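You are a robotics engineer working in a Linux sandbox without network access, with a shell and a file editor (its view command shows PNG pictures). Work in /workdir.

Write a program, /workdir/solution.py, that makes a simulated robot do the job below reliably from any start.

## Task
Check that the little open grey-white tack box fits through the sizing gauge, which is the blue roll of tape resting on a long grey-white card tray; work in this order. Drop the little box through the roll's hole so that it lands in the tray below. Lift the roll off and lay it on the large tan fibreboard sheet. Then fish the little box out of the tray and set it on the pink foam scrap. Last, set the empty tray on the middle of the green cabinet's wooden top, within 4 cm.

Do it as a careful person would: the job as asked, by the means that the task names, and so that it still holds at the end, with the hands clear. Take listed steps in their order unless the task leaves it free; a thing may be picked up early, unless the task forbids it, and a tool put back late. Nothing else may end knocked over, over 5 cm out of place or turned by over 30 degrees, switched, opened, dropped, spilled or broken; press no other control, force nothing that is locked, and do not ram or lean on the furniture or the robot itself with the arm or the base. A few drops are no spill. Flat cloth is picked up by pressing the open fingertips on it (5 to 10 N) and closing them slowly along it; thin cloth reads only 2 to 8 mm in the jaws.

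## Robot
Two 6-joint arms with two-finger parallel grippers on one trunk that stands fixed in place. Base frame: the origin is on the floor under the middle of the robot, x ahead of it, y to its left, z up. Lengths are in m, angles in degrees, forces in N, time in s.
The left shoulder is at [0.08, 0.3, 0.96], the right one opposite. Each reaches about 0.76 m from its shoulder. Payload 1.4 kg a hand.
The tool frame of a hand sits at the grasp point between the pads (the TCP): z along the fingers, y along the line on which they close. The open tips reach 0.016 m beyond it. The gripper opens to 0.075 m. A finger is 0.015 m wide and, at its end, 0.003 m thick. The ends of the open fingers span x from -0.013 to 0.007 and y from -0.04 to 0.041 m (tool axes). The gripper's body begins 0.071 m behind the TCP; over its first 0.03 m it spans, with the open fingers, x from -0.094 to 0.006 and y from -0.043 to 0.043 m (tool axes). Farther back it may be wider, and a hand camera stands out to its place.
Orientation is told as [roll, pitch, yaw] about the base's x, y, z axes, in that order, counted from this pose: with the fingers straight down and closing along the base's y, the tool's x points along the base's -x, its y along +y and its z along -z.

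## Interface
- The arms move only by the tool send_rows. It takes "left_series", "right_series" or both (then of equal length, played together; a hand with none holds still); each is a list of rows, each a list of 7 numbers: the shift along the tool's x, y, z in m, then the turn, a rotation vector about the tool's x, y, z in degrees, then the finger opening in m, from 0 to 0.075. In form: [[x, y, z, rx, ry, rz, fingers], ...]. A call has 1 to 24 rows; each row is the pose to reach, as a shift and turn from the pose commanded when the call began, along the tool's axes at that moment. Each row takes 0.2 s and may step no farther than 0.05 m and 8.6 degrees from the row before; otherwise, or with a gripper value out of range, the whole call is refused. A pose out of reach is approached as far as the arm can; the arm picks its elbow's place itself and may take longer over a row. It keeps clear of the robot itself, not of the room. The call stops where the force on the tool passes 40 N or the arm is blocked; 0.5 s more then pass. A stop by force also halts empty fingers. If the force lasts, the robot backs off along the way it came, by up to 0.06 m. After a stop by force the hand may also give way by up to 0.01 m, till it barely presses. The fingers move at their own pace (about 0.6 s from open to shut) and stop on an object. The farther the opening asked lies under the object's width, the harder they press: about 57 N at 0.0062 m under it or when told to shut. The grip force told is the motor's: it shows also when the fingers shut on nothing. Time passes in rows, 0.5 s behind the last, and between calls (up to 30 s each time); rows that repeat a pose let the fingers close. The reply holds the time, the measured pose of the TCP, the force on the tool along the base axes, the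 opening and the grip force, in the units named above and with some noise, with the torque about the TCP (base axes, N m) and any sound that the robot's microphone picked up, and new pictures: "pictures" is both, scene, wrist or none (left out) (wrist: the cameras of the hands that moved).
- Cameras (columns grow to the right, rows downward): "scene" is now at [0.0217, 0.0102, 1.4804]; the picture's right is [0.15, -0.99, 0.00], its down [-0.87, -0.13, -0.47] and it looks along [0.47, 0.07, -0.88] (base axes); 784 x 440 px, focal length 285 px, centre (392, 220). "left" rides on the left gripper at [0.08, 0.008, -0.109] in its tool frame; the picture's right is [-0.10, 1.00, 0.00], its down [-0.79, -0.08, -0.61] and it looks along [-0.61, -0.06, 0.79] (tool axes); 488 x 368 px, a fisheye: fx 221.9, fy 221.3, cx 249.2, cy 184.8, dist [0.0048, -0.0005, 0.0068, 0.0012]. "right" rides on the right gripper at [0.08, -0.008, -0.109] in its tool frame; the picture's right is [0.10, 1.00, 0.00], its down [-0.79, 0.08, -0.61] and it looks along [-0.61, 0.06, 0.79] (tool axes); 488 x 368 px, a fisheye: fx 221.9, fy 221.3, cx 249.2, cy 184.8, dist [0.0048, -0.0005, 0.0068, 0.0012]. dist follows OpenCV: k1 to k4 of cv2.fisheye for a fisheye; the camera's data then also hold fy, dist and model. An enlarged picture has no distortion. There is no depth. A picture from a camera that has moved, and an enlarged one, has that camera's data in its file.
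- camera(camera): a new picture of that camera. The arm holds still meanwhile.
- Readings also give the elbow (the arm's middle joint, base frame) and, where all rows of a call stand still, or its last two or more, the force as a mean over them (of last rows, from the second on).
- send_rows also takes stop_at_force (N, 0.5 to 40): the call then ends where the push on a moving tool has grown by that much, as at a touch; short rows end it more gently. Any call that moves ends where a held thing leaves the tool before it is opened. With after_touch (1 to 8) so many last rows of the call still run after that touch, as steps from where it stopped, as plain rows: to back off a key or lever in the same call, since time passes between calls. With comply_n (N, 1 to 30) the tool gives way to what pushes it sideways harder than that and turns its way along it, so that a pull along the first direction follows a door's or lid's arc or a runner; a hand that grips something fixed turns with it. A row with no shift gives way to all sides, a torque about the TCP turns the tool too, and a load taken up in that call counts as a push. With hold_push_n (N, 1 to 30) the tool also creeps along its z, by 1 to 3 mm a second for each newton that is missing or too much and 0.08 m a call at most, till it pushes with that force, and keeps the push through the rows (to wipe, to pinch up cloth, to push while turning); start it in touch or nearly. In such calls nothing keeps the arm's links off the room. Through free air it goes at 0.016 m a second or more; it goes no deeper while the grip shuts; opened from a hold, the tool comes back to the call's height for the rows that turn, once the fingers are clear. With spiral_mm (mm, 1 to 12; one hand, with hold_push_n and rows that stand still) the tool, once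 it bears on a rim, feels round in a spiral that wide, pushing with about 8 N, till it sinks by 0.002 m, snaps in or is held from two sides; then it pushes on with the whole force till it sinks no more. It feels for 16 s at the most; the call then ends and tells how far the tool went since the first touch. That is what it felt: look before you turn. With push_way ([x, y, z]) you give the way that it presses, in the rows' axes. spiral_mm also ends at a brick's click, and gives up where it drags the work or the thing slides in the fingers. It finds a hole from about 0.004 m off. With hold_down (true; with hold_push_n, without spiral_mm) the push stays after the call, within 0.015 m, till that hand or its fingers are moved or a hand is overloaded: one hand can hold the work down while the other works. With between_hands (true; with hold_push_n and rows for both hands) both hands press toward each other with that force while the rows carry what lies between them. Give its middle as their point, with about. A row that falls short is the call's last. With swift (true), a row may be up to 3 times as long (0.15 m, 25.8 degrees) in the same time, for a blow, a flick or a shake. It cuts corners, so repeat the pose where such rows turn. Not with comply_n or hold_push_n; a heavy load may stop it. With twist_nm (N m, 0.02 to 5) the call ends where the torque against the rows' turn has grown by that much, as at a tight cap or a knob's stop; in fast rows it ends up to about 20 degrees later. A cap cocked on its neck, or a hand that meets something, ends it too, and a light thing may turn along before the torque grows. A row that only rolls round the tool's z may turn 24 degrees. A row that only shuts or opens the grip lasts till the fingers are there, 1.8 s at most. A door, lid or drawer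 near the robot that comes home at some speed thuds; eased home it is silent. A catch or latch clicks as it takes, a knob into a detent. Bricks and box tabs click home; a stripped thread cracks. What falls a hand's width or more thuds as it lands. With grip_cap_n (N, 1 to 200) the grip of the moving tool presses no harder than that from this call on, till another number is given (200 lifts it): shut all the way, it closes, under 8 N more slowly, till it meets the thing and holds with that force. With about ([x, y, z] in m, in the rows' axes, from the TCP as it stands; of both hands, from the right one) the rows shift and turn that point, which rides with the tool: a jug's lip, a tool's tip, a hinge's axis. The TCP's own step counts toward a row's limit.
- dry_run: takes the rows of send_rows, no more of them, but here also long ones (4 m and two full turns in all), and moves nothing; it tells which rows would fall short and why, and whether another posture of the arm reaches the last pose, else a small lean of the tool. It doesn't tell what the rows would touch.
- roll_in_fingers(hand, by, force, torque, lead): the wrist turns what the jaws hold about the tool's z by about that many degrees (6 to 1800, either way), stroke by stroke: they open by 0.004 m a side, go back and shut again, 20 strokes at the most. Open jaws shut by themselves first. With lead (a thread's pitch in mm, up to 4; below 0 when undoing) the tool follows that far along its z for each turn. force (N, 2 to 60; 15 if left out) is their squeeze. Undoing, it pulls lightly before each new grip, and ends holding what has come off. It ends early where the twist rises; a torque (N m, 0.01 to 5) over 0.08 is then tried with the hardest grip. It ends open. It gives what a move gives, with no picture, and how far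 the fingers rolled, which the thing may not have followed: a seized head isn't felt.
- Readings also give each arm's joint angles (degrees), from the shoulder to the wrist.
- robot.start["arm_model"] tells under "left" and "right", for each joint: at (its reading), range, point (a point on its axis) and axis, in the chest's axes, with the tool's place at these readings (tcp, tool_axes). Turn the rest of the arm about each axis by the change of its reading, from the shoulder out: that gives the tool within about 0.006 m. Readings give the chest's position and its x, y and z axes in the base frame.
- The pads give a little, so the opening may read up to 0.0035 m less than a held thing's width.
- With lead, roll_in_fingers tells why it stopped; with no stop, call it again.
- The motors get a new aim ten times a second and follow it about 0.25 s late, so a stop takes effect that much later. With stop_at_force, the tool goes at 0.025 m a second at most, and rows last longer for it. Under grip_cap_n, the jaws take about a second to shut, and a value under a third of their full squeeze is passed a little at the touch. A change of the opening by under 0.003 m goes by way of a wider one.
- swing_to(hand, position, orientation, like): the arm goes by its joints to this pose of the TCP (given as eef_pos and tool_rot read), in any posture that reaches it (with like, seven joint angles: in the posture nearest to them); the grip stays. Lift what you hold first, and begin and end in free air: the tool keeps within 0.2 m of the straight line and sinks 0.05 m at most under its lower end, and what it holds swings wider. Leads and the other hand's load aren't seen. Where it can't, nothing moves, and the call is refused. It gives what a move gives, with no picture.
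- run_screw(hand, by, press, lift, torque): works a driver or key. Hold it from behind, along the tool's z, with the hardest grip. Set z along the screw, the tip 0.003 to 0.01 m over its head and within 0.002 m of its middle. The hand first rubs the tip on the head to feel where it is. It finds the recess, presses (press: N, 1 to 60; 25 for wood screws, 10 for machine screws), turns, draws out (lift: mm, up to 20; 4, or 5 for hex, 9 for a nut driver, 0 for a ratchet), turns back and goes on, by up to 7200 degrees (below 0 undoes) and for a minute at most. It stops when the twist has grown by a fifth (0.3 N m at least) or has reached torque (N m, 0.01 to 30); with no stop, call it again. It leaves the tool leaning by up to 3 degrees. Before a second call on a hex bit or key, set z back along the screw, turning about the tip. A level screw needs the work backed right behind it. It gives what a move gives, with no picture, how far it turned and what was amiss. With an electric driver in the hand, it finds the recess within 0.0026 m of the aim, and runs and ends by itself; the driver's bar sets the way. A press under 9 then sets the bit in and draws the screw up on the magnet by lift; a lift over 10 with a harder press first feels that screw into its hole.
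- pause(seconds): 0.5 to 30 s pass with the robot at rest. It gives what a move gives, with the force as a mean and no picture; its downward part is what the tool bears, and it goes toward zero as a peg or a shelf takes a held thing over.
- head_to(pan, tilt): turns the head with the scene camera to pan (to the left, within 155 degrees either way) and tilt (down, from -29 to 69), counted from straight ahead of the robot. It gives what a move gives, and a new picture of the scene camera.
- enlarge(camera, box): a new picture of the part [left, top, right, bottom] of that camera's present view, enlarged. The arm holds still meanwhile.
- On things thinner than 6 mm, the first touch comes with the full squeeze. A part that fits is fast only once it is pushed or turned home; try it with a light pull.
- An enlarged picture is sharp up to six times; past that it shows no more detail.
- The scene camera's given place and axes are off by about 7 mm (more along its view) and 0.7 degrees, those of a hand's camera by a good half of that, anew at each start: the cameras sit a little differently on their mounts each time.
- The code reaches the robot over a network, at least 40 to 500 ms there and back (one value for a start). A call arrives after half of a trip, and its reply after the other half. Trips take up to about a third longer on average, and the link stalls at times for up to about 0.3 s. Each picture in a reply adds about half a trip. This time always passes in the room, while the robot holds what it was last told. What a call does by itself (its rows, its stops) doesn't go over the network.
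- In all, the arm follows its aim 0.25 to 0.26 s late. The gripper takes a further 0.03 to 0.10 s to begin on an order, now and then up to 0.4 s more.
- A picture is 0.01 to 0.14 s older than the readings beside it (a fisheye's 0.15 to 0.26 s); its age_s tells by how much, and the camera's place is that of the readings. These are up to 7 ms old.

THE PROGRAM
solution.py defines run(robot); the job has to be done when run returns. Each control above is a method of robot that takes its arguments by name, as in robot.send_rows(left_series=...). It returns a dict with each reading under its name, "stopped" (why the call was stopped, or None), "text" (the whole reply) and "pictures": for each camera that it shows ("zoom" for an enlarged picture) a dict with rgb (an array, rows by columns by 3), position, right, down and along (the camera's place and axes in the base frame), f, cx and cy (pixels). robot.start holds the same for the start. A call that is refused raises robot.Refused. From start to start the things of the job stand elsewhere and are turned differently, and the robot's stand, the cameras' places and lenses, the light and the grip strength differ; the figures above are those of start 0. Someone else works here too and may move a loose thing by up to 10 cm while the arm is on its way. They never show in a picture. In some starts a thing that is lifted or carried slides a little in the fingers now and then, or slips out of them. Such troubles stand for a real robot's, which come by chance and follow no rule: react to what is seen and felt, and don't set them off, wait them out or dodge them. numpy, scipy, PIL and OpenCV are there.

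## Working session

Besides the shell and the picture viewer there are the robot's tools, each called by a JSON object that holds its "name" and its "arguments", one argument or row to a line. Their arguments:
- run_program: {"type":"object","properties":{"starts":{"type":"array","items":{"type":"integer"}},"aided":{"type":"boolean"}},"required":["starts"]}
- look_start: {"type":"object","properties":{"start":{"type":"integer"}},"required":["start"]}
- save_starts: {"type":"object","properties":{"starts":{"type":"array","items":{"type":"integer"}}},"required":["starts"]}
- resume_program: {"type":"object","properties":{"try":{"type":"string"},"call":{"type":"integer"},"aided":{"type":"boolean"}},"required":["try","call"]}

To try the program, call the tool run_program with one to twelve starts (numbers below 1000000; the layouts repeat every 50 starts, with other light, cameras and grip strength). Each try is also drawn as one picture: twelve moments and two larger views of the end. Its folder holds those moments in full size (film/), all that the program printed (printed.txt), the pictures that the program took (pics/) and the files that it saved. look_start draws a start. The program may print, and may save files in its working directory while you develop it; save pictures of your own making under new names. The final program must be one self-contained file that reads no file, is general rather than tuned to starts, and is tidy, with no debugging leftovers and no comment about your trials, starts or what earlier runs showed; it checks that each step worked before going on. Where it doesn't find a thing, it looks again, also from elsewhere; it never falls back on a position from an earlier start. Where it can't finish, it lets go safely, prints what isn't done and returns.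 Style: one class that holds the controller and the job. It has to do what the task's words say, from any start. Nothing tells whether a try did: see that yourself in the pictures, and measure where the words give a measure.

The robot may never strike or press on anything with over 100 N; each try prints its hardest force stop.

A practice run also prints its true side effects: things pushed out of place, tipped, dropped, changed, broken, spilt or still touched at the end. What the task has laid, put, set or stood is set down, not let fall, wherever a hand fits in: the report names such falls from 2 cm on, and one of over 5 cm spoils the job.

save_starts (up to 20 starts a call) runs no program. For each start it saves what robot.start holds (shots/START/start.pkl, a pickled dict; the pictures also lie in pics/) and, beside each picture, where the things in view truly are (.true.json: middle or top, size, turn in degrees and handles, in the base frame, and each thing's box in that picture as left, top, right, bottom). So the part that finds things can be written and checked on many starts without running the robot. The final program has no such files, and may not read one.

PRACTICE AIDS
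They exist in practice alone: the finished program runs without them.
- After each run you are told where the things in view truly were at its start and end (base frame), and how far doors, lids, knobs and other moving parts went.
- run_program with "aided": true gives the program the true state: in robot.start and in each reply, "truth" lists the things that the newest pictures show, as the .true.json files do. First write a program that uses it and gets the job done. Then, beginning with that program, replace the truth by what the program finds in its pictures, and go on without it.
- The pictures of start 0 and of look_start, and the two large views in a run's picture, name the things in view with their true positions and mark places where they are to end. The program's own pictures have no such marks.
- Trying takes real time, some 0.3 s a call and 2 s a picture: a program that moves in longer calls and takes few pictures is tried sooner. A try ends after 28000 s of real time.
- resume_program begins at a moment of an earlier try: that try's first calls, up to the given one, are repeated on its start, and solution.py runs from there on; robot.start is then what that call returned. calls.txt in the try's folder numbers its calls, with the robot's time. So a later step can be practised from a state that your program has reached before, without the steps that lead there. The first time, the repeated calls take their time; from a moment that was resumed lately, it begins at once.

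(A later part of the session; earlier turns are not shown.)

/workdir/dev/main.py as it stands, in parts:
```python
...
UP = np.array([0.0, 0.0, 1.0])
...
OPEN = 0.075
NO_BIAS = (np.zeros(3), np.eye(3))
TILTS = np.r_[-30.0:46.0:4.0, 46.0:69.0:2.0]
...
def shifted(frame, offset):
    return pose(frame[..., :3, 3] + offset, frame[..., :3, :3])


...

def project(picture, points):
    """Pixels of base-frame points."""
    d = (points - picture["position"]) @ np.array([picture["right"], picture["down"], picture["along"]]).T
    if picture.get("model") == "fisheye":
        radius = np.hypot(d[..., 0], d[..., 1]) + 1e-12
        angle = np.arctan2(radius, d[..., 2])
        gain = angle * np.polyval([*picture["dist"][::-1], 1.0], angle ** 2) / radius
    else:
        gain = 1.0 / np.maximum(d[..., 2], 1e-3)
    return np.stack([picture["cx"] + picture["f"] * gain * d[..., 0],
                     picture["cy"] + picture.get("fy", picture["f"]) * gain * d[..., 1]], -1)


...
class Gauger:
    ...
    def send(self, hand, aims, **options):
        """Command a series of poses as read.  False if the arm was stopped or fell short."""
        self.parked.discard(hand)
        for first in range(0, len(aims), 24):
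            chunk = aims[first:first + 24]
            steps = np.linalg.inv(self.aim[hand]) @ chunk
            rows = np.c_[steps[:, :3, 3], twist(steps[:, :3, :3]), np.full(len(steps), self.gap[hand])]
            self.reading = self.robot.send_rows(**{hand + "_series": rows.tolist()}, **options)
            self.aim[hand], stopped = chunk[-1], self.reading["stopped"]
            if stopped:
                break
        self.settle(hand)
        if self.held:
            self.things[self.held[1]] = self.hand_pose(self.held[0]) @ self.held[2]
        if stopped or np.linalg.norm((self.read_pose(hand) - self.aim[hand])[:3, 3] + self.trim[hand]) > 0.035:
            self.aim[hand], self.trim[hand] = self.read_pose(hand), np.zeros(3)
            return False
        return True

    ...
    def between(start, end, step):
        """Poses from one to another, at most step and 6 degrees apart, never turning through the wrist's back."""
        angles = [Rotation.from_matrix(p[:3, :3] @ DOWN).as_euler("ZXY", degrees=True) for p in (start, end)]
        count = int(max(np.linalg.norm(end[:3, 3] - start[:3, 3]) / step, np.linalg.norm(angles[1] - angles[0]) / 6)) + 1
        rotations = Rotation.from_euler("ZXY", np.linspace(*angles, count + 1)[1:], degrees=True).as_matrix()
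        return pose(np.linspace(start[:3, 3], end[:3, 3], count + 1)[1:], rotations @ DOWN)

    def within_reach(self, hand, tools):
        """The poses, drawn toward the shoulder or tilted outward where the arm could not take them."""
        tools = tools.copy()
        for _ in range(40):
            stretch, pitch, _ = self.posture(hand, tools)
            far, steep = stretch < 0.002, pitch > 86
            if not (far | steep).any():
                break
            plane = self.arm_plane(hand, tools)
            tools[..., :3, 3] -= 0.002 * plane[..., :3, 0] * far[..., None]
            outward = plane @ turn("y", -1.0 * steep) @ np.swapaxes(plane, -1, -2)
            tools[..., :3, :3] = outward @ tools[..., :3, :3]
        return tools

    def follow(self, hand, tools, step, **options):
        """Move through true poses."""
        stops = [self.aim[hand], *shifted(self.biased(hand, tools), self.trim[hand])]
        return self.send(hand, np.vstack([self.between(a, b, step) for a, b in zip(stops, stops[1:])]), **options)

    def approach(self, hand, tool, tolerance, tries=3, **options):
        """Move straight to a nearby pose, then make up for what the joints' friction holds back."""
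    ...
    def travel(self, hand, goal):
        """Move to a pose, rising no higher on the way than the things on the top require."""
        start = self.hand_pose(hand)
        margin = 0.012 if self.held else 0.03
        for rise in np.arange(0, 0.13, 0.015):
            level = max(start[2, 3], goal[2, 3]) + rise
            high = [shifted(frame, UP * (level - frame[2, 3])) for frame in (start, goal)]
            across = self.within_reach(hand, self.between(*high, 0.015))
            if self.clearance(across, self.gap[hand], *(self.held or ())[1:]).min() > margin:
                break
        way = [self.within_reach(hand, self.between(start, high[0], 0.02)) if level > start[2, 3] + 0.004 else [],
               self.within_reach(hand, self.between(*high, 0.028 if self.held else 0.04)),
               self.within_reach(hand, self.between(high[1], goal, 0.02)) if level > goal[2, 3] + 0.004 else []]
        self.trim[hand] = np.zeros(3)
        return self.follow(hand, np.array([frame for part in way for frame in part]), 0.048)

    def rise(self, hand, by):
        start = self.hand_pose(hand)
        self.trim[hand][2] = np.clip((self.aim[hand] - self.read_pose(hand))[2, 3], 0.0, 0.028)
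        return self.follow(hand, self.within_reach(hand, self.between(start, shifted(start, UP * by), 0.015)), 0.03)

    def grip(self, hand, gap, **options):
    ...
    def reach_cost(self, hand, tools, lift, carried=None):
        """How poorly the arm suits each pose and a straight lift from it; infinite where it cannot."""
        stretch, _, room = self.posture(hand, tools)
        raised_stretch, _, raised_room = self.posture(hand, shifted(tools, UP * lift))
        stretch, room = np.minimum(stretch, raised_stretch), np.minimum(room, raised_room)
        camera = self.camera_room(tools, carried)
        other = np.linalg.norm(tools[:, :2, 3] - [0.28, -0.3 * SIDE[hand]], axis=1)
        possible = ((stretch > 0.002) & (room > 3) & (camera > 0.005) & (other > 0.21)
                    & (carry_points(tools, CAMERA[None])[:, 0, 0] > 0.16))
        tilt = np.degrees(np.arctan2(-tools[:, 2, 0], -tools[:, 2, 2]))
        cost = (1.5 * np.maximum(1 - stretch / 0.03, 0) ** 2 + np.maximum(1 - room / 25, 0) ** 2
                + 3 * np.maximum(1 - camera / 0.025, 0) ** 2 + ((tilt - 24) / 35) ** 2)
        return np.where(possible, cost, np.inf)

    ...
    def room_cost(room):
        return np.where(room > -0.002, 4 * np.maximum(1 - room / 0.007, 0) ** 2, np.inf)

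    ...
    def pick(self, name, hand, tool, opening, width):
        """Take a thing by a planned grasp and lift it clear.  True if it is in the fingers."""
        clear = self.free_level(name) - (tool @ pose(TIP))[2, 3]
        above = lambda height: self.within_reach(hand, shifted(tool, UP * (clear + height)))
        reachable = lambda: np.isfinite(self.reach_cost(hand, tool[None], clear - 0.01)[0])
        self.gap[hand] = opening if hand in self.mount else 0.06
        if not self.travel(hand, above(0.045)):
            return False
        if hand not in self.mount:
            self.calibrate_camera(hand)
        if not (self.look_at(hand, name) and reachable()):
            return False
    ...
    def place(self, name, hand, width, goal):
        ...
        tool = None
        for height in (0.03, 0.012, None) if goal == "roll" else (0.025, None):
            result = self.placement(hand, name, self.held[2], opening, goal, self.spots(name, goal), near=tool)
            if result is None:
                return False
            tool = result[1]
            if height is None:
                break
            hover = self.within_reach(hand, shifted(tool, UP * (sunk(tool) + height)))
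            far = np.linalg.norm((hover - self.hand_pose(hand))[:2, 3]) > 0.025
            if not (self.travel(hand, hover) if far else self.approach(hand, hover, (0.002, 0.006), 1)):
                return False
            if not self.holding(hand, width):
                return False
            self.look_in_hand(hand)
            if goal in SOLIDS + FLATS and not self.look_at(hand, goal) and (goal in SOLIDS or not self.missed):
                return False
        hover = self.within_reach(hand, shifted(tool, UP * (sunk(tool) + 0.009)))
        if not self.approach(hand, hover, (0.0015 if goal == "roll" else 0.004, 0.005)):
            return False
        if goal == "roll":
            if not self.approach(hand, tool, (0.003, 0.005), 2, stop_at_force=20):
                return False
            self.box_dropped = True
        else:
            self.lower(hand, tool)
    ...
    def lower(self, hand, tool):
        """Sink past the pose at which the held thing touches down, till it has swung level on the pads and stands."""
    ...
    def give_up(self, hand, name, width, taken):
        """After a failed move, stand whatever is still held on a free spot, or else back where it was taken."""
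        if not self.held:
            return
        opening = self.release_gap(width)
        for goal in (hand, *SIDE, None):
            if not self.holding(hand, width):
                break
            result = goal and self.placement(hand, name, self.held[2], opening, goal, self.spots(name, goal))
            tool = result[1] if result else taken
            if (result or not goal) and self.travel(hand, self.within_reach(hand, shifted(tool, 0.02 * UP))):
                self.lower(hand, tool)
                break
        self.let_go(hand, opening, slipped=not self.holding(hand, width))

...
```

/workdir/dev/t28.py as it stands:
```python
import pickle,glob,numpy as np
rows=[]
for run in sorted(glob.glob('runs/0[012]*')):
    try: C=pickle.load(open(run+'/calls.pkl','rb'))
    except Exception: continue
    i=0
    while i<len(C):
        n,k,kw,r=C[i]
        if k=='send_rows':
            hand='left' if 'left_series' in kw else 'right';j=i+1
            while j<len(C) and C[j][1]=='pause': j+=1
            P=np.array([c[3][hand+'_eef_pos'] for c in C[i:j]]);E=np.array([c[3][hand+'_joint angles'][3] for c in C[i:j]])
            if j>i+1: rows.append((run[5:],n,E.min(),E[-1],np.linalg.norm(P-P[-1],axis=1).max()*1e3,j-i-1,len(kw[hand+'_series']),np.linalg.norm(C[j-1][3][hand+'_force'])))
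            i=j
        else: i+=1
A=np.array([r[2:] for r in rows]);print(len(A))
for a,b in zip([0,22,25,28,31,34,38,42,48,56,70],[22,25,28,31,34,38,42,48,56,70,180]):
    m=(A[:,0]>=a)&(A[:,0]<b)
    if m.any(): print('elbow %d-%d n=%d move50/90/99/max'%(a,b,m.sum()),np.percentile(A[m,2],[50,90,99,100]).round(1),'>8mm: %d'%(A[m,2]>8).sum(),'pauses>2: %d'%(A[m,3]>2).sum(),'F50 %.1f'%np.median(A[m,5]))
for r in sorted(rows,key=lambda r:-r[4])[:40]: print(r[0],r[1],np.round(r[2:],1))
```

```bash
cd /workdir/dev; python - <<'E'
s=open('main.py').read()
def rep(a,b):
    global s
    assert s.count(a)==1,(s.count(a),a)
    s=s.replace(a,b)
rep('''NO_BIAS = (''','''TAUT, EASY = 0.002, 0.012
NO_BIAS = (''')
rep('''    def within_reach(self, hand, tools):
        """The poses, drawn toward the shoulder or tilted outward where the arm could not take them."""
''','''    def within_reach(self, hand, tools, spare=EASY):
        """The poses, drawn toward the shoulder or tilted outward where the arm could not take them.

        The arm is unsteady with a nearly straight elbow, so it keeps this much stretch to spare.
        """
''')
rep("far, steep = stretch < 0.002, pitch > 86","far, steep = stretch < spare, pitch > 86")
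rep('''        way = [self.within_reach(hand, self.between(start, high[0], 0.02)) if level > start[2, 3] + 0.004 else [],
               self.within_reach(hand, self.between(*high, 0.028 if self.held else 0.04)),
               self.within_reach(hand, self.between(high[1], goal, 0.02)) if level > goal[2, 3] + 0.004 else []]
        self.trim[hand] = np.zeros(3)
        return self.follow(hand, np.array([frame for part in way for frame in part]), 0.048)
''','''        way = [*(self.between(start, high[0], 0.02) if level > start[2, 3] + 0.004 else []),
               *self.between(*high, 0.028 if self.held else 0.04),
               *(self.between(high[1], goal, 0.02) if level > goal[2, 3] + 0.004 else [])]
        self.trim[hand] = np.zeros(3)
        return self.follow(hand, self.within_reach(hand, np.array(way)), 0.048)
''')
rep('''        return self.follow(hand, self.within_reach(hand, self.between(start, shifted(start, UP * by), 0.015)), 0.03)
''','''        way = self.between(start, shifted(start, UP * by), 0.015)
        return self.follow(hand, self.within_reach(hand, way, np.r_[[TAUT] * (len(way) - 1), EASY]), 0.03)
''')
rep("possible = ((stretch > 0.002) &","possible = ((stretch > TAUT) &")
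rep('''        cost = (1.5 * np.maximum(1 - stretch / 0.03, 0) ** 2 + np.maximum(1 - room / 25, 0) ** 2
                + 3 * np.maximum(1 - camera / 0.025, 0) ** 2 + ((tilt - 24) / 35) ** 2)
''','''        cost = (1.5 * shortfall(stretch, 0.03) + 2.5 * shortfall(stretch, EASY) + shortfall(room, 25)
                + 3 * shortfall(camera, 0.025) + ((tilt - 24) / 35) ** 2)
''')
rep("4 * np.maximum(1 - room / 0.007, 0) ** 2","4 * shortfall(room, 0.007)")
rep('''def project(picture''','''def shortfall(value, wanted):
    """A cost that grows from 0 to 1 as a value falls from what is wanted to nothing."""
    return np.maximum(1 - value / wanted, 0) ** 2


def project(picture''')
rep("above = lambda height: self.within_reach(hand, shifted(tool, UP * (clear + height)))","above = lambda height: self.within_reach(hand, shifted(tool, UP * (clear + height)), TAUT)")
rep("hover = self.within_reach(hand, shifted(tool, UP * (sunk(tool) + height)))","hover = self.within_reach(hand, shifted(tool, UP * (sunk(tool) + height)), TAUT)")
rep("hover = self.within_reach(hand, shifted(tool, UP * (sunk(tool) + 0.009)))","hover = self.within_reach(hand, shifted(tool, UP * (sunk(tool) + 0.009)), TAUT)")
rep('''            if (result or not goal) and self.travel(hand, self.within_reach(hand, shifted(tool, 0.02 * UP))):
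                self.lower(hand, tool)
''','''            hover = self.within_reach(hand, shifted(tool, UP * (0.02 if result else 0.035)), TAUT)
            if (result or not goal) and self.travel(hand, hover) and self.approach(hand, hover, (0.004, 0.01), 1):
                self.lower(hand, tool)
''')
open('main.py','w').write(s)
E
python t18.py 0 2>&1 | cut -c1-170 > t18_after.txt; diff <(sed 's/ [0-9]*s$//' t18_before.txt) <(sed 's/ [0-9]*s$//' t18_after.txt) | grep '^>'
```

```text
> 6 b>ro r c2 t42 l0 | r>sh r c1 t38 l0 o0 d62/63 | b>fo r c7 t50 l8 o10 d24/27 | t>to l c1 t39 l0 o0
> 7 b>ro l c5 t50 l4 | r>sh l c1 t46 l2 o0 d62/64 | b>fo r c17 t50 l2 o36 d23/28 | t>to l c3 t51 l4 o10
> 21 b>ro r c9 t50 l4 | r>sh r c6 t52 l6 o36 d48/63 | b>fo r c4 t42 l0 o0 d24/28 | t>to r c2 t49 l2 o7
> 25 b>ro r c2 t46 l0 | r>sh r c1 t42 l0 o0 d60/62 | b>fo r c4 t42 l0 o0 d25/28 | t>to r c3 t51 l4 o14
> 29 b>ro r c4 t48 l2 | r>sh r c1 t42 l0 o0 d63/64 | b>fo r c10 t52 l10 o14 d18/29 | t>to l c0 t36 l0 o0
> 38 b>ro l c3 t46 l0 | r>sh l c0 t30 l0 o0 d63/64 | b>fo r c5 t48 l10 o7 d24/29 | t>to l c0 t24 l0 o0
> 39 b>ro r c1 t42 l0 | r>sh r c10 t54 l8 o54 d44/63 | b>fo r c4 t42 l0 o0 d27/30 | t>to r c1 t49 l2 o0
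```

```bash
cd /workdir/dev; python - <<'E'
s=open('main.py').read()
def rep(a,b):
    global s
    assert s.count(a)==1,(s.count(a),a)
    s=s.replace(a,b)
rep('''        way = [*(self.between(start, high[0], 0.02) if level > start[2, 3] + 0.004 else []),
               *self.between(*high, 0.028 if self.held else 0.04),
               *(self.between(high[1], goal, 0.02) if level > goal[2, 3] + 0.004 else [])]
        self.trim[hand] = np.zeros(3)
        return self.follow(hand, self.within_reach(hand, np.array(way)), 0.048)
''','''        ascent = self.between(start, high[0], 0.02) if level > start[2, 3] + 0.004 else []
        descent = self.between(high[1], goal, 0.02) if level > goal[2, 3] + 0.004 else []
        way = np.array([*ascent, *self.between(*high, 0.028 if self.held else 0.04), *descent])
        spare = np.where(np.arange(len(way)) < len(ascent), TAUT, EASY)
        self.trim[hand] = np.zeros(3)
        return self.follow(hand, self.within_reach(hand, way, spare), 0.048)
''')
open('main.py','w').write(s)
E
./mk; cd ..; python -c "import solution"; cat dev/rep.py | head -30
```

```text
import sys,re,glob,numpy as np
def vec(s): return np.array([float(x) for x in s.split()])
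for d in sorted(glob.glob(f'/workdir/runs/{sys.argv[1]}*'),key=lambda p:int(p.split('start')[1].split('_')[0])):
    L=open(d+'/log.txt').read().split('\n');out=[];plans=[]
    for i,l in enumerate(L):
        l=re.sub(r' +',' ',l);V=[vec(x) for x in re.findall(r'\[([-\d. na]+ [-\d.na]+)\]',l)];q=re.search(r' q([\d.]+)',l);q=q and float(q[1]);f=False
        if ' plan ' in l:
            m=re.search(r"plan (\w+) (\w+) \('(\w)\w+', '\(.* h(\S+) s\S+ t(\S+)\)', (\S+), (\S+), '(\w+)'",l)
            plans.append(f'{m[1]}>{m[8]}:{m[3]} t{m[5]} w{float(m[7])*1e3:.0f}' if m else l)
        elif ' look ' in l: f='False' in l or q<.6 or np.linalg.norm(V[0])>16 or np.linalg.norm(V[1])>5.5; l=l.split(' ERR')[0]
        elif ' inhand ' in l: f='False' in l or q<.55 or np.linalg.norm(V[0])>6 or np.linalg.norm(V[1])>7
        elif ' appr ' in l:
            nxt=next((x for x in L[i+1:] if 'letgo' not in x),'')
            f='False' in l or (' grip ' in nxt and (np.linalg.norm(V[0][:2])>4.5 or V[0][2]>(4 if 'grip 0.0 ' in nxt else 7) or V[0][2]<-6)) or abs(V[0][2])>11
        elif ' letgo ' in l:
            m=re.search(r't(\d+) .*\], \[([\d.]+), ',l);f=m is None or int(m[1])>8 or (.877<float(m[2])<.905) or float(m[2])>.924; 
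        elif ' survey ' in l:
            E=[vec(x) for x in re.findall(r'ERR\[([^\]]*)\]',l)];f='False' in l or (len(E)>1 and np.ptp(np.array(E),axis=0).max()>6) or re.search(r't([3-9]|\d\d+)\b',l) is not None;l=re.sub(r'(top|sheet|foam)\([^)]*\) ?','',l)
        elif 'mount' in l: f='nan' in l
        elif ' grip ' in l: f=False
        else: f=bool(l)
        if f: out.append('   '+l[:int(sys.argv[2]) if len(sys.argv)>2 else 130])
    print(d.split('/')[-1],' | '.join(plans));print('\n'.join(out[:14])) if out else 0
```

{"name": "run_program", "arguments": {
  "starts": [257,221,239,229,267,238,225,209,182,178,174,206],
  "aided": true
}}

```text
start 257: the program ran to its end; ended at 314 s after 253 calls; force stops 0; side effects: none; picture: runs/023_start257/film.png
truly, at the start (base frame, m): small tack box middle [0.435, 0.103, 0.878], turned 31.0 degrees; white card tray middle [0.652, 0.055, 0.885], turned -135.0 degrees; masking tape middle [0.652, 0.055, 0.912], turned -135.0 degrees; tan fibreboard sheet middle [0.573, 0.238, 0.871], turned -119.0 degrees; pink foam offcut middle [0.77, -0.159, 0.871], turned 123.0 degrees; green cabinet worktop top [0.748, 0.112, 0.87], turned -45.0 degrees; top green cabinet drawer middle [0.701, 0.065, 0.744], slid to 0.0 (shut 0.0, open 0.445)
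truly, at the end (base frame, m): small tack box middle [0.734, -0.156, 0.88], turned 11.0 degrees; white card tray middle [0.744, 0.109, 0.885], turned -121.0 degrees; masking tape middle [0.57, 0.248, 0.884], turned -71.0 degrees; tan fibreboard sheet middle [0.573, 0.238, 0.871], turned -120.0 degrees; pink foam offcut middle [0.774, -0.159, 0.871], turned 123.0 degrees; green cabinet worktop top [0.748, 0.112, 0.87], turned -45.0 degrees
truly, parts that move: top green cabinet drawer slides from 0 (shut) to 445 (open) mm: 0 at the start, 0 to 0 on the way, 0 at the end; second green cabinet drawer slides from 0 (shut) to 445 (open) mm: 0 at the start, 0 to 0 on the way, 0 at the end; third green cabinet drawer slides from 0 (shut) to 445 (open) mm: 0 at the start, 0 to 0 on the way, 0 at the end
GIVE UP 103 ('right', 'box')
GIVE UP 156 ('right', 'box')
Done: the box passed the gauge, and roll, box and tray are in their places.

start 221: the program ran to its end; ended at 270 s after 205 calls; force stops 0; side effects: none; picture: runs/023_start221/film.png
truly, at the start (base frame, m): small tack box middle [0.53, -0.002, 0.878], turned -51.0 degrees; white card tray middle [0.65, -0.151, 0.885], turned -180.0 degrees; masking tape middle [0.65, -0.151, 0.912], turned 180.0 degrees; tan fibreboard sheet middle [0.7, -0.001, 0.871], turned -179.0 degrees; pink foam offcut middle [0.596, -0.428, 0.871], turned -34.0 degrees; top green cabinet drawer middle [0.692, -0.2, 0.744], slid to 0.0 (shut 0.0, open 0.445); second green cabinet drawer middle [0.692, -0.2, 0.609], slid to 0.0 (shut 0.0, open 0.445)
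truly, at the end (base frame, m): small tack box middle [0.612, -0.427, 0.88], turned -1.0 degrees; white card tray middle [0.756, -0.193, 0.885], turned -151.0 degrees; masking tape middle [0.681, -0.008, 0.884], turned -170.0 degrees; tan fibreboard sheet middle [0.701, -0.001, 0.871], turned -179.0 degrees; pink foam offcut middle [0.599, -0.428, 0.871], turned -34.0 degrees; green cabinet worktop top [0.758, -0.2, 0.87], turned -90.0 degrees
truly, parts that move: top green cabinet drawer slides from 0 (shut) to 445 (open) mm: 0 at the start, 0 to 0 on the way, 0 at the end; second green cabinet drawer slides from 0 (shut) to 445 (open) mm: 0 at the start, 0 to 0 on the way, 0 at the end; third green cabinet drawer slides from 0 (shut) to 445 (open) mm: 0 at the start, 0 to 0 on the way, 0 at the end
GIVE UP 18 ('right', 'box')
Done: the box passed the gauge, and roll, box and tray are in their places.

start 239: the program ran to its end; ended at 219 s after 185 calls; force stops 0; side effects: none; picture: runs/023_start239/film.png
truly, at the start (base frame, m): small tack box middle [0.509, -0.007, 0.878], turned -157.0 degrees; white card tray middle [0.65, -0.159, 0.885], turned -180.0 degrees; masking tape middle [0.65, -0.159, 0.912], turned 180.0 degrees; tan fibreboard sheet middle [0.758, 0.022, 0.871], turned 14.0 degrees; pink foam offcut middle [0.684, -0.387, 0.871], turned 12.0 degrees; top green cabinet drawer middle [0.692, -0.2, 0.744], slid to 0.0 (shut 0.0, open 0.445); second green cabinet drawer middle [0.692, -0.2, 0.609], slid to 0.0 (shut 0.0, open 0.445)
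truly, at the end (base frame, m): small tack box middle [0.692, -0.381, 0.88], turned -160.0 degrees; white card tray middle [0.764, -0.194, 0.885], turned 170.0 degrees; masking tape middle [0.701, -0.012, 0.884], turned -155.0 degrees; tan fibreboard sheet middle [0.759, 0.022, 0.871], turned 14.0 degrees; pink foam offcut middle [0.687, -0.388, 0.871], turned 12.0 degrees; green cabinet worktop top [0.758, -0.2, 0.87], turned -90.0 degrees
truly, parts that move: top green cabinet drawer slides from 0 (shut) to 445 (open) mm: 0 at the start, 0 to 0 on the way, 0 at the end; second green cabinet drawer slides from 0 (shut) to 445 (open) mm: 0 at the start, 0 to 0 on the way, 0 at the end; third green cabinet drawer slides from 0 (shut) to 445 (open) mm: 0 at the start, 0 to 0 on the way, 0 at the end
Done: the box passed the gauge, and roll, box and tray are in their places.

start 229: the program ran to its end; ended at 213 s after 183 calls; force stops 0; side effects: none; picture: runs/023_start229/film.png
truly, at the start (base frame, m): small tack box middle [0.501, -0.108, 0.878], turned -3.0 degrees; white card tray middle [0.6, 0.007, 0.885], turned -90.0 degrees; masking tape middle [0.6, 0.007, 0.912], turned -90.0 degrees; tan fibreboard sheet middle [0.383, 0.035, 0.871], turned -8.0 degrees; pink foam offcut middle [0.71, -0.047, 0.871], turned -96.0 degrees; green cabinet worktop top [0.6, 0.158, 0.87], turned 0.0 degrees; packet of tacks middle [0.8, 0.207, 0.873], turned -90.0 degrees; top green cabinet drawer middle [0.6, 0.092, 0.744], slid to 0.0 (shut 0.0, open 0.445)
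truly, at the end (base frame, m): small tack box middle [0.702, -0.05, 0.88], turned -81.0 degrees; white card tray middle [0.604, 0.151, 0.885], turned -22.0 degrees; masking tape middle [0.443, 0.014, 0.884], turned -170.0 degrees; tan fibreboard sheet middle [0.452, 0.022, 0.871], turned -5.0 degrees; pink foam offcut middle [0.717, -0.044, 0.871], turned -97.0 degrees; green cabinet worktop top [0.6, 0.158, 0.87], turned 0.0 degrees
truly, parts that move: top green cabinet drawer slides from 0 (shut) to 445 (open) mm: 0 at the start, 0 to 0 on the way, 0 at the end; second green cabinet drawer slides from 0 (shut) to 445 (open) mm: 0 at the start, 0 to 0 on the way, 0 at the end; third green cabinet drawer slides from 0 (shut) to 445 (open) mm: 0 at the start, 0 to 0 on the way, 0 at the end
Done: the box passed the gauge, and roll, box and tray are in their places.

start 267: the program ran to its end; ended at 215 s after 192 calls; force stops 0; side effects: none; picture: runs/023_start267/film.png
truly, at the start (base frame, m): small tack box middle [0.537, -0.175, 0.878], turned 86.0 degrees; white card tray middle [0.585, -0.052, 0.885], turned -135.0 degrees; masking tape middle [0.585, -0.052, 0.912], turned -135.0 degrees; tan fibreboard sheet middle [0.522, 0.143, 0.871], turned 137.0 degrees; pink foam offcut middle [0.706, -0.125, 0.871], turned -59.0 degrees; green cabinet worktop top [0.642, 0.006, 0.87], turned -45.0 degrees; top green cabinet drawer middle [0.595, -0.041, 0.744], slid to 0.0 (shut 0.0, open 0.445); second green cabinet drawer middle [0.595, -0.041, 0.609], slid to 0.0 (shut 0.0, open 0.445)
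truly, at the end (base frame, m): small tack box middle [0.709, -0.129, 0.88], turned 20.0 degrees; white card tray middle [0.644, 0.004, 0.885], turned -179.0 degrees; masking tape middle [0.537, 0.146, 0.884], turned -139.0 degrees; tan fibreboard sheet middle [0.522, 0.143, 0.871], turned 137.0 degrees; pink foam offcut middle [0.71, -0.124, 0.871], turned -59.0 degrees; green cabinet worktop top [0.642, 0.006, 0.87], turned -45.0 degrees
truly, parts that move: top green cabinet drawer slides from 0 (shut) to 445 (open) mm: 0 at the start, 0 to 0 on the way, 0 at the end; second green cabinet drawer slides from 0 (shut) to 445 (open) mm: 0 at the start, 0 to 0 on the way, 0 at the end; third green cabinet drawer slides from 0 (shut) to 445 (open) mm: 0 at the start, 0 to 0 on the way, 0 at the end
Done: the box passed the gauge, and roll, box and tray are in their places.

start 238: the program ran to its end; ended at 204 s after 182 calls; force stops 0; side effects: none; picture: runs/023_start238/film.png
truly, at the start (base frame, m): small tack box middle [0.423, -0.083, 0.878], turned 9.0 degrees; white card tray middle [0.547, 0.05, 0.885], turned -90.0 degrees; masking tape middle [0.547, 0.05, 0.912], turned -90.0 degrees; tan fibreboard sheet middle [0.387, 0.055, 0.871], turned 0.0 degrees; pink foam offcut middle [0.68, -0.075, 0.871], turned 80.0 degrees; green cabinet worktop top [0.6, 0.158, 0.87], turned 0.0 degrees; top green cabinet drawer middle [0.6, 0.092, 0.744], slid to 0.0 (shut 0.0, open 0.445); packet of tacks middle [0.747, 0.25, 0.873], turned -90.0 degrees; second green cabinet drawer middle [0.6, 0.092, 0.609], slid to 0.0 (shut 0.0, open 0.445)
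truly, at the end (base frame, m): small tack box middle [0.673, -0.069, 0.88], turned -70.0 degrees; white card tray middle [0.591, 0.163, 0.885], turned -61.0 degrees; masking tape middle [0.381, 0.042, 0.884], turned -46.0 degrees; tan fibreboard sheet middle [0.387, 0.055, 0.871], turned 0.0 degrees; pink foam offcut middle [0.684, -0.073, 0.871], turned 80.0 degrees; green cabinet worktop top [0.6, 0.158, 0.87], turned 0.0 degrees
truly, parts that move: top green cabinet drawer slides from 0 (shut) to 445 (open) mm: 0 at the start, 0 to 0 on the way, 0 at the end; second green cabinet drawer slides from 0 (shut) to 445 (open) mm: 0 at the start, 0 to 0 on the way, 0 at the end; third green cabinet drawer slides from 0 (shut) to 445 (open) mm: 0 at the start, 0 to 0 on the way, 0 at the end
Done: the box passed the gauge, and roll, box and tray are in their places.

start 225: the program ran to its end; ended at 250 s after 188 calls; force stops 0; side effects: none; picture: runs/023_start225/film.png
truly, at the start (base frame, m): small tack box middle [0.507, -0.084, 0.878], turned 39.0 degrees; white card tray middle [0.65, -0.132, 0.885], turned -180.0 degrees; masking tape middle [0.65, -0.132, 0.912], turned 180.0 degrees; tan fibreboard sheet middle [0.561, 0.099, 0.871], turned -63.0 degrees; pink foam offcut middle [0.674, -0.256, 0.871], turned -19.0 degrees; green cabinet worktop top [0.758, -0.1, 0.87], turned -90.0 degrees; top green cabinet drawer middle [0.692, -0.1, 0.744], slid to 0.0 (shut 0.0, open 0.445)
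truly, at the end (base frame, m): small tack box middle [0.691, -0.255, 0.88], turned 21.0 degrees; white card tray middle [0.748, -0.103, 0.885], turned -139.0 degrees; masking tape middle [0.545, 0.101, 0.884], turned -161.0 degrees; tan fibreboard sheet middle [0.561, 0.099, 0.871], turned -63.0 degrees; pink foam offcut middle [0.68, -0.256, 0.871], turned -19.0 degrees; green cabinet worktop top [0.758, -0.1, 0.87], turned -90.0 degrees
truly, parts that move: top green cabinet drawer slides from 0 (shut) to 445 (open) mm: 0 at the start, 0 to 0 on the way, 0 at the end; second green cabinet drawer slides from 0 (shut) to 445 (open) mm: 0 at the start, 0 to 0 on the way, 0 at the end; third green cabinet drawer slides from 0 (shut) to 445 (open) mm: 0 at the start, 0 to 0 on the way, 0 at the end
Done: the box passed the gauge, and roll, box and tray are in their places.

start 209: the program ran to its end; ended at 281 s after 207 calls; force stops 0; side effects: none; picture: runs/023_start209/film.png
truly, at the start (base frame, m): small tack box middle [0.527, 0.006, 0.878], turned 59.0 degrees; white card tray middle [0.65, -0.135, 0.885], turned -180.0 degrees; masking tape middle [0.65, -0.135, 0.912], turned 180.0 degrees; tan fibreboard sheet middle [0.681, 0.031, 0.871], turned 0.0 degrees; pink foam offcut middle [0.644, -0.391, 0.871], turned 23.0 degrees; green cabinet worktop top [0.758, -0.2, 0.87], turned -90.0 degrees; top green cabinet drawer middle [0.692, -0.2, 0.744], slid to 0.0 (shut 0.0, open 0.445); second green cabinet drawer middle [0.692, -0.2, 0.609], slid to 0.0 (shut 0.0, open 0.445)
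truly, at the end (base frame, m): small tack box middle [0.649, -0.388, 0.88], turned 31.0 degrees; white card tray middle [0.762, -0.201, 0.885], turned -150.0 degrees; masking tape middle [0.663, 0.011, 0.884], turned 176.0 degrees; tan fibreboard sheet middle [0.681, 0.031, 0.871], turned 0.0 degrees; pink foam offcut middle [0.645, -0.391, 0.871], turned 23.0 degrees; green cabinet worktop top [0.758, -0.2, 0.87], turned -90.0 degrees
truly, parts that move: top green cabinet drawer slides from 0 (shut) to 445 (open) mm: 0 at the start, 0 to 0 on the way, 0 at the end; second green cabinet drawer slides from 0 (shut) to 445 (open) mm: 0 at the start, 0 to 0 on the way, 0 at the end; third green cabinet drawer slides from 0 (shut) to 445 (open) mm: 0 at the start, 0 to 0 on the way, 0 at the end
Done: the box passed the gauge, and roll, box and tray are in their places.

start 182: the program ran to its end; ended at 238 s after 185 calls; force stops 0; side effects: none; picture: runs/023_start182/film.png
truly, at the start (base frame, m): small tack box middle [0.361, 0.069, 0.878], turned 126.0 degrees; white card tray middle [0.583, 0.017, 0.885], turned -135.0 degrees; masking tape middle [0.583, 0.017, 0.912], turned -135.0 degrees; tan fibreboard sheet middle [0.451, 0.19, 0.871], turned -43.0 degrees; pink foam offcut middle [0.631, -0.16, 0.871], turned 115.0 degrees; green cabinet worktop top [0.677, 0.112, 0.87], turned -45.0 degrees; top green cabinet drawer middle [0.631, 0.065, 0.744], slid to 0.0 (shut 0.0, open 0.445)
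truly, at the end (base frame, m): small tack box middle [0.628, -0.155, 0.88], turned -10.0 degrees; white card tray middle [0.685, 0.117, 0.885], turned -149.0 degrees; masking tape middle [0.439, 0.189, 0.884], turned -145.0 degrees; tan fibreboard sheet middle [0.451, 0.19, 0.871], turned -43.0 degrees; pink foam offcut middle [0.633, -0.161, 0.871], turned 115.0 degrees; green cabinet worktop top [0.677, 0.112, 0.87], turned -45.0 degrees
truly, parts that move: top green cabinet drawer slides from 0 (shut) to 445 (open) mm: 0 at the start, 0 to 0 on the way, 0 at the end; second green cabinet drawer slides from 0 (shut) to 445 (open) mm: 0 at the start, 0 to 0 on the way, 0 at the end; third green cabinet drawer slides from 0 (shut) to 445 (open) mm: 0 at the start, 0 to 0 on the way, 0 at the end
Done: the box passed the gauge, and roll, box and tray are in their places.

start 178: the program ran to its end; ended at 232 s after 203 calls; force stops 0; side effects: none; picture: runs/023_start178/film.png
truly, at the start (base frame, m): small tack box middle [0.439, -0.177, 0.878], turned -43.0 degrees; white card tray middle [0.507, -0.059, 0.885], turned -135.0 degrees; masking tape middle [0.507, -0.059, 0.912], turned -135.0 degrees; tan fibreboard sheet middle [0.465, 0.184, 0.871], turned -80.0 degrees; pink foam offcut middle [0.678, -0.123, 0.871], turned 92.0 degrees; green cabinet worktop top [0.607, 0.041, 0.87], turned -45.0 degrees; top green cabinet drawer middle [0.56, -0.006, 0.744], slid to 0.0 (shut 0.0, open 0.445); second green cabinet drawer middle [0.56, -0.006, 0.609], slid to 0.0 (shut 0.0, open 0.445)
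truly, at the end (base frame, m): small tack box middle [0.672, -0.123, 0.88], turned 111.0 degrees; white card tray middle [0.612, 0.038, 0.885], turned -179.0 degrees; masking tape middle [0.459, 0.188, 0.884], turned -115.0 degrees; tan fibreboard sheet middle [0.465, 0.184, 0.871], turned -80.0 degrees; pink foam offcut middle [0.679, -0.124, 0.871], turned 92.0 degrees; green cabinet worktop top [0.607, 0.041, 0.87], turned -45.0 degrees
truly, parts that move: top green cabinet drawer slides from 0 (shut) to 445 (open) mm: 0 at the start, 0 to 0 on the way, 0 at the end; second green cabinet drawer slides from 0 (shut) to 445 (open) mm: 0 at the start, 0 to 0 on the way, 0 at the end; third green cabinet drawer slides from 0 (shut) to 445 (open) mm: 0 at the start, 0 to 0 on the way, 0 at the end
GIVE UP 16 ('right', 'box')
Done: the box passed the gauge, and roll, box and tray are in their places.

start 174: the program ran to its end; ended at 281 s after 196 calls; force stops 0; side effects: none; picture: runs/023_start174/film.png
truly, at the start (base frame, m): small tack box middle [0.398, -0.011, 0.878], turned -157.0 degrees; white card tray middle [0.592, -0.026, 0.885], turned -135.0 degrees; masking tape middle [0.592, -0.026, 0.912], turned -135.0 degrees; tan fibreboard sheet middle [0.502, 0.244, 0.871], turned -119.0 degrees; pink foam offcut middle [0.653, -0.242, 0.871], turned -126.0 degrees; green cabinet worktop top [0.642, 0.076, 0.87], turned -45.0 degrees; top green cabinet drawer middle [0.595, 0.03, 0.744], slid to 0.0 (shut 0.0, open 0.445); second green cabinet drawer middle [0.595, 0.03, 0.609], slid to 0.0 (shut 0.0, open 0.445)
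truly, at the end (base frame, m): small tack box middle [0.652, -0.247, 0.88], turned -159.0 degrees; white card tray middle [0.644, 0.081, 0.885], turned -139.0 degrees; masking tape middle [0.493, 0.266, 0.884], turned -178.0 degrees; tan fibreboard sheet middle [0.502, 0.244, 0.871], turned -119.0 degrees; pink foam offcut middle [0.654, -0.242, 0.871], turned -126.0 degrees; green cabinet worktop top [0.642, 0.076, 0.87], turned -45.0 degrees
truly, parts that move: top green cabinet drawer slides from 0 (shut) to 445 (open) mm: 0 at the start, 0 to 0 on the way, 0 at the end; second green cabinet drawer slides from 0 (shut) to 445 (open) mm: 0 at the start, 0 to 0 on the way, 0 at the end; third green cabinet drawer slides from 0 (shut) to 445 (open) mm: 0 at the start, 0 to 0 on the way, 0 at the end
GIVE UP 63 ('left', 'roll')
Done: the box passed the gauge, and roll, box and tray are in their places.

start 206: the program ran to its end; ended at 276 s after 182 calls; force stops 0; side effects: none; picture: runs/023_start206/film.png
truly, at the start (base frame, m): small tack box middle [0.52, -0.096, 0.878], turned 147.0 degrees; white card tray middle [0.571, 0.006, 0.885], turned -135.0 degrees; masking tape middle [0.571, 0.006, 0.912], turned -135.0 degrees; tan fibreboard sheet middle [0.39, 0.102, 0.871], turned 40.0 degrees; pink foam offcut middle [0.703, -0.081, 0.871], turned 87.0 degrees; green cabinet worktop top [0.677, 0.112, 0.87], turned -45.0 degrees; top green cabinet drawer middle [0.631, 0.065, 0.744], slid to 0.0 (shut 0.0, open 0.445)
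truly, at the end (base frame, m): small tack box middle [0.7, -0.078, 0.88], turned -149.0 degrees; white card tray middle [0.678, 0.11, 0.885], turned -149.0 degrees; masking tape middle [0.39, 0.086, 0.884], turned -50.0 degrees; tan fibreboard sheet middle [0.39, 0.102, 0.871], turned 40.0 degrees; pink foam offcut middle [0.709, -0.08, 0.871], turned 87.0 degrees; green cabinet worktop top [0.677, 0.112, 0.87], turned -45.0 degrees
truly, parts that move: top green cabinet drawer slides from 0 (shut) to 445 (open) mm: 0 at the start, 0 to 0 on the way, 0 at the end; second green cabinet drawer slides from 0 (shut) to 445 (open) mm: 0 at the start, 0 to 0 on the way, 0 at the end; third green cabinet drawer slides from 0 (shut) to 445 (open) mm: 0 at the start, 0 to 0 on the way, 0 at the end
Done: the box passed the gauge, and roll, box and tray are in their places.
```

```bash
cd /workdir; cp dev/main.py dev/main_v7.py; python dev/rep.py 023 150; sed -i "s#glob.glob('runs/0\[012\]\*')#glob.glob(__import__('sys').argv[1])#" dev/t28.py; python dev/t28.py 'runs/023*' | head -18
```

```text
023_start174 box>roll:r t42 w36 | roll>sheet:l t42 w16 | roll>sheet:l t50 w16 | box>foam:r t38 w2 | tray>top:l t38 w3
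   [63] look roll True q0.87 [-21.0 -0.6 9.2] [1.7 -3.8 0.0] bias [18.3 10.3 -9.2] [-3.3 2.6 -0.0] 
   [63] GIVE UP ('left', 'roll')
   [89] look sheet True q0.54 [17.8 6.2 -5.5] [0.4 -0.8 -5.4] bias [2.2 2.5 -4.3] [-4.1 1.7 5.5]
023_start178 box>roll:r t26 w36 | box>roll:r t26 w36 | roll>sheet:l t34 w16 | box>foam:r t42 w50 | tray>top:r t34 w3
   [16] look box False q0.38 [0.0 0.0 0.0] [0.0 0.0 0.0] bias [0.0 0.0 0.0] [0.0 0.0 0.0] 
   [16] GIVE UP ('right', 'box')
   [26] look box True q0.87 [10.9 -20.8 -2.3] [-1.6 3.9 -2.8] bias [0.7 23.4 2.3] [-0.5 -4.2 2.8] 
   [101] appr True (0.431 0.151 0.889 h-40 s-0 t30) miss [5.9 -0.8 3.6] calls 4 F [2.2 -1.3 2.8]
   [141] look foam True q0.92 [-3.5 13.8 -14.2] [1.1 2.8 -0.9] bias [-1.6 10.0 19.0] [-2.1 -6.7 3.0]
023_start182 box>roll:r t46 w36 | roll>sheet:l t38 w16 | box>foam:r t38 w2 | tray>top:l t38 w3
   [60] survey True 5 roll(0.577 0.024 0.912 y-0 t0)ERR[-6.1 7.4 0.5]t0 tray(0.576 0.025 0.885 y45 t0)ERR[-6.7 7.6 0.0]t0 box(0.576 0.032 0.882 y136 t0)E
023_start206 box>roll:r t42 w36 | roll>sheet:l t42 w16 | box>foam:r t42 w2 | tray>top:l t34 w3
   [130] appr True (0.684 -0.070 0.891 h30 s-0 t50) miss [6.3 2.6 6.8] calls 4 F [6.0 2.9 2.6]
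   [131] letgo box ERR[5.7 2.0 -0.6]t12 ([0.7, -0.079, 0.885], [0.872, 0.898], -149.0)
023_start209 box>roll:r t42 w36 | roll>sheet:r t48 w16 | box>foam:r t38 w2 | tray>top:r t46 w3
   [94] STOP stopped in row 2 (right hand): the force on the tool changed by as much as was asked; the commanded pose now lies on the row's line, as far 
   [96] appr False (0.658 -0.043 0.890 h10 s0 t50) miss [0.9 0.7 5.6] calls 3 F [-8.8 -4.1 -2.3]
   [143] appr True (0.613 -0.380 0.891 h30 s-1 t38) miss [5.0 -0.9 4.9] calls 4 F [5.9 -2.0 3.5]
   [157] survey True 9 roll(0.654 0.004 0.883 y-0 t0)ERR[-8.6 -7.5 -1.5]t0 tray(0.639 -0.140 0.885 y-1 t0)ERR[-13.1 -6.3 0.0]t0 box(0.634 -0.396 0.878 y3
   [207] survey True 9 roll(0.654 0.004 0.882 y0 t0)ERR[-8.6 -7.5 -1.5]t0 tray(0.747 -0.209 0.885 y29 t0)ERR[-14.8 -8.4 0.0]t0 box(0.634 -0.396 0.878 y30
023_start221 box>roll:r t46 w50 | box>roll:r t46 w50 | roll>sheet:r t46 w16 | box>foam:r t48 w2 | tray>top:r t46 w3
   [18] look box False q0.31 [0.0 0.0 0.0] [0.0 0.0 0.0] bias [0.0 0.0 0.0] [0.0 0.0 0.0] 
   [18] GIVE UP ('right', 'box')
   [104] appr True (0.643 0.031 0.887 h40 s0 t52) miss [4.3 1.8 10.3] calls 4 F [6.1 3.1 4.1]
   [149] appr True (0.600 -0.434 0.891 h-0 s1 t48) miss [5.7 -1.5 5.9] calls 4 F [3.1 -1.3 2.3]
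   [182] inhand True q0.48 [1.2 -0.0 -1.0] [-0.2 0.4 0.6] gap 0.0023 ERR[-3.4 6.1 0.7]t1
023_start225 box>roll:r t46 w36 | roll>sheet:r t46 w16 | box>foam:r t42 w2 | tray>top:r t46 w3
   [134] appr True (0.669 -0.246 0.892 h20 s0 t46) miss [7.8 0.7 7.5] calls 4 F [5.4 0.2 3.2]
023_start229 box>roll:r t46 w50 | roll>sheet:l t46 w16 | box>foam:r t42 w2 | tray>top:l t34 w3
   [120] STOP stopped in row 2 (right hand): the force on the tool changed by as much as was asked; the commanded pose now lies on the row's line, as far
   [121] appr False (0.705 -0.080 0.890 h10 s-0 t52) miss [2.5 3.8 6.1] calls 2 F [-0.9 -0.9 0.0]
   [126] letgo box ERR[7.1 -5.1 -0.6]t11 ([0.702, -0.049, 0.882], [0.87, 0.894], -80.0)
023_start238 box>roll:l t46 w36 | roll>sheet:l t34 w16 | box>foam:r t38 w50 | tray>top:l t26 w3
   [18] look box True q0.89 [-6.1 -15.2 3.8] [0.2 -1.3 -2.2] bias [-7.0 14.8 -3.8] [-1.1 0.7 2.2] 
   [128] appr True (0.664 -0.081 0.887 h20 s0 t46) miss [5.0 2.2 4.8] calls 4 F [6.8 2.6 1.8]
   [129] letgo box ERR[5.7 -4.6 -0.6]t10 ([0.672, -0.07, 0.883], [0.872, 0.894], -70.0)
023_start239 box>roll:r t46 w36 | roll>sheet:r t42 w16 | box>foam:r t42 w2 | tray>top:r t46 w3
   [87] STOP stopped in row 2 (right hand): the force on the tool changed by as much as was asked; the commanded pose now lies on the row's line, as far 
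   [88] appr False (0.702 -0.055 0.896 h10 s0 t56) miss [2.8 0.1 9.6] calls 2 F [-4.7 -2.6 -1.3]
   [89] STOP stopped in row 1 (right hand): the force on the tool changed by as much as was asked; the commanded pose now lies on the row's line, as far 
   [90] appr False (0.702 -0.055 0.896 h10 s0 t56) miss [0.7 -0.7 10.6] calls 2 F [0.7 -0.6 0.4]
   [91] letgo roll ERR[0.7 3.0 1.6]t14 ([0.7, -0.013, 0.896], [0.868, 0.924], -155.0)
023_start257 box>roll:l t46 w50 | roll>sheet:l t48 w16 | box>foam:r t50 w2 | box>right:l t48 w50 | box>foam:r t46 w36 | box>foam:r t46 w36 | tray>top:l t46 w3
   [49] appr True (0.639 0.059 0.935 h-45 s1 t50) miss [0.8 -0.3 7.5] calls 6 F [-2.4 1.1 -1.7]
   [103] GIVE UP ('right', 'box')
   [134] inhand True q0.93 [2.2 0.5 1.2] [0.1 8.6 0.2] gap 0.0472 ERR[-7.1 0.6 -5.8]t5
   [156] look box False q0.35 [0.0 0.0 0.0] [0.0 0.0 0.0] bias [13.6 -0.8 -1.1] [-1.0 -0.1 -1.0] 
   [156] GIVE UP ('right', 'box')
   [184] inhand False q0.41 [0.0 0.0 0.0] [0.0 0.0 0.0] gap 0.0339 ERR[-5.9 4.5 3.9]t3
   [191] appr True (0.700 -0.158 0.888 h10 s-1 t50) miss [4.2 2.0 5.4] calls 4 F [5.3 2.3 2.1]
023_start267 box>roll:r t42 w36 | roll>sheet:r t46 w16 | box>foam:r t42 w2 | tray>top:r t42 w3
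   [140] appr True (0.713 -0.146 0.891 h20 s-0 t48) miss [4.8 1.1 6.7] calls 4 F [5.7 1.4 1.7]
   [141] letgo box ERR[12.9 2.2 0.2]t9 ([0.708, -0.129, 0.884], [0.872, 0.896], 20.0)
869
elbow 28-31 n=3 move50/90/99/max [2.7 5.7 6.4 6.5] >8mm: 0 pauses>2: 0 F50 4.5
elbow 31-34 n=8 move50/90/99/max [0.5 1.5 1.5 1.5] >8mm: 0 pauses>2: 0 F50 6.4
elbow 34-38 n=36 move50/90/99/max [ 0.4  2.9 13.3 15.2] >8mm: 2 pauses>2: 0 F50 7.9
elbow 38-42 n=112 move50/90/99/max [0.3 1.7 3.9 4.1] >8mm: 0 pauses>2: 0 F50 5.2
elbow 42-48 n=112 move50/90/99/max [0.2 1.1 2.9 3.1] >8mm: 0 pauses>2: 0 F50 4.1
elbow 48-56 n=161 move50/90/99/max [0.2 0.9 2.3 6.2] >8mm: 0 pauses>2: 0 F50 4.6
elbow 56-70 n=169 move50/90/99/max [0.2 0.5 1.6 1.9] >8mm: 0 pauses>2: 0 F50 3.3
elbow 70-180 n=268 move50/90/99/max [0.2 0.9 1.8 2.6] >8mm: 0 pauses>2: 0 F50 2.3
023_start209 103 [36.7 36.7 15.2  2.   3.  11.4]
023_start257 53 [34.5 34.5  9.7  2.   3.  12.4]
023_start267 98 [35.3 35.3  6.7  2.   2.  13.7]
023_start221 98 [28.7 29.5  6.5  2.   1.   4.5]
023_start174 131 [52.8 54.1  6.2  2.  11.   1.5]
023_start221 47 [38.9 39.6  4.1  2.  13.   3.3]
023_start257 226 [40.2 40.2  4.   2.   5.   9.4]
023_start209 94 [39.9 39.9  3.5  2.   2.  10. ]
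023_start209 100 [39.6 39.6  3.4  2.   3.  12.4]
```

```bash
cd /workdir/dev; python - <<'E'
s=open('main.py').read()
def rep(a,b):
    global s
    assert s.count(a)==1,(s.count(a),a)
    s=s.replace(a,b)
rep('''        """Command a series of poses as read.  False if the arm was stopped or fell short."""''',
    '''        """Command a series of poses as read.  False if that was refused, or the arm was stopped or fell short."""''')
rep('''            self.reading = self.robot.send_rows(**{hand + "_series": rows.tolist()}, **options)
''','''            try:
                self.reading = self.robot.send_rows(**{hand + "_series": rows.tolist()}, **options)
            except self.robot.Refused:
                return False
''')
open('main.py','w').write(s)
E
awk 'length>120{print FILENAME": "FNR": "length}' main.py; python -m pyflakes main.py 2>&1 | head; python - <<'E'
import re,ast
s=open('/workdir/dev/main.py').read()
t=ast.parse(s)
names=[n.name for n in ast.walk(t) if isinstance(n,ast.FunctionDef)]+[x.id for n in t.body if isinstance(n,ast.Assign) for tg in n.targets for x in ast.walk(tg) if isinstance(x,ast.Name)]
print('unused:',[n for n in names if len(re.findall(r'\b'+n+r'\b',s))<2])
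print('no docstring:',[n.name for n in ast.walk(t) if isinstance(n,ast.FunctionDef) and not ast.get_docstring(n)])
print([l for l in s.split('\n') if '#' in l and '----' not in l])
E
grep -n "lambda" main.py | grep " = lambda"
```

```text
main.py: 821: 121
main.py: 949: 121
python3.13: No module named pyflakes
unused: ['__init__']
no docstring: ['twist', 'unit', 'carry_points', 'local_points', 'shifted', 'lean', 'moved_camera', 'sample', 'in_picture', 'edge_response', 'cells', 'line', 'circle', 'run', '__init__', 'block_edges', 'radius', 'on_map', 'shoulder', 'read_pose', 'arm_plane', 'hand_pose', 'set_hand_pose', 'rise', 'grip', 'room_cost', 'release_gap', 'holding', 'let_go', 'roll_on_tray', 'box_in_tray', 'work']
["# The things.  A solid's frame lies in its middle, with z toward its opening.", '# The robot.  Hand measures are in the tool frame.', '# The plan view of the room on which colours and flat things are mapped.', '# How brightness, warmth and pinkness (rows) rise and fall (columns) outward across an edge.']
261:        facing = lambda axis, sign: eye[axis] * sign > half[axis]
283:            place = lambda p: np.array([p[0], side * (p[1] + self.reading[hand + "_finger_gap"] / 2), p[2]])
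396:        nudge = lambda f, d: pose(f[:3, 3] + d[:3], Rotation.from_rotvec(d[3:], degrees=True).as_matrix() @ f[:3, :3])
405:            miss = lambda f: ((project(view, carry_points(f, points)) - targets) * normals).sum(1)
1141:        above = lambda height: self.within_reach(hand, shifted(tool, UP * (clear + height)), TAUT)
1142:        reachable = lambda: np.isfinite(self.reach_cost(hand, tool[None], clear - 0.01)[0])
1180:        sunk = lambda tool: (self.height("roll") - carry_points(tool @ self.held[2], self.shell[name])[:, 2].min()
```

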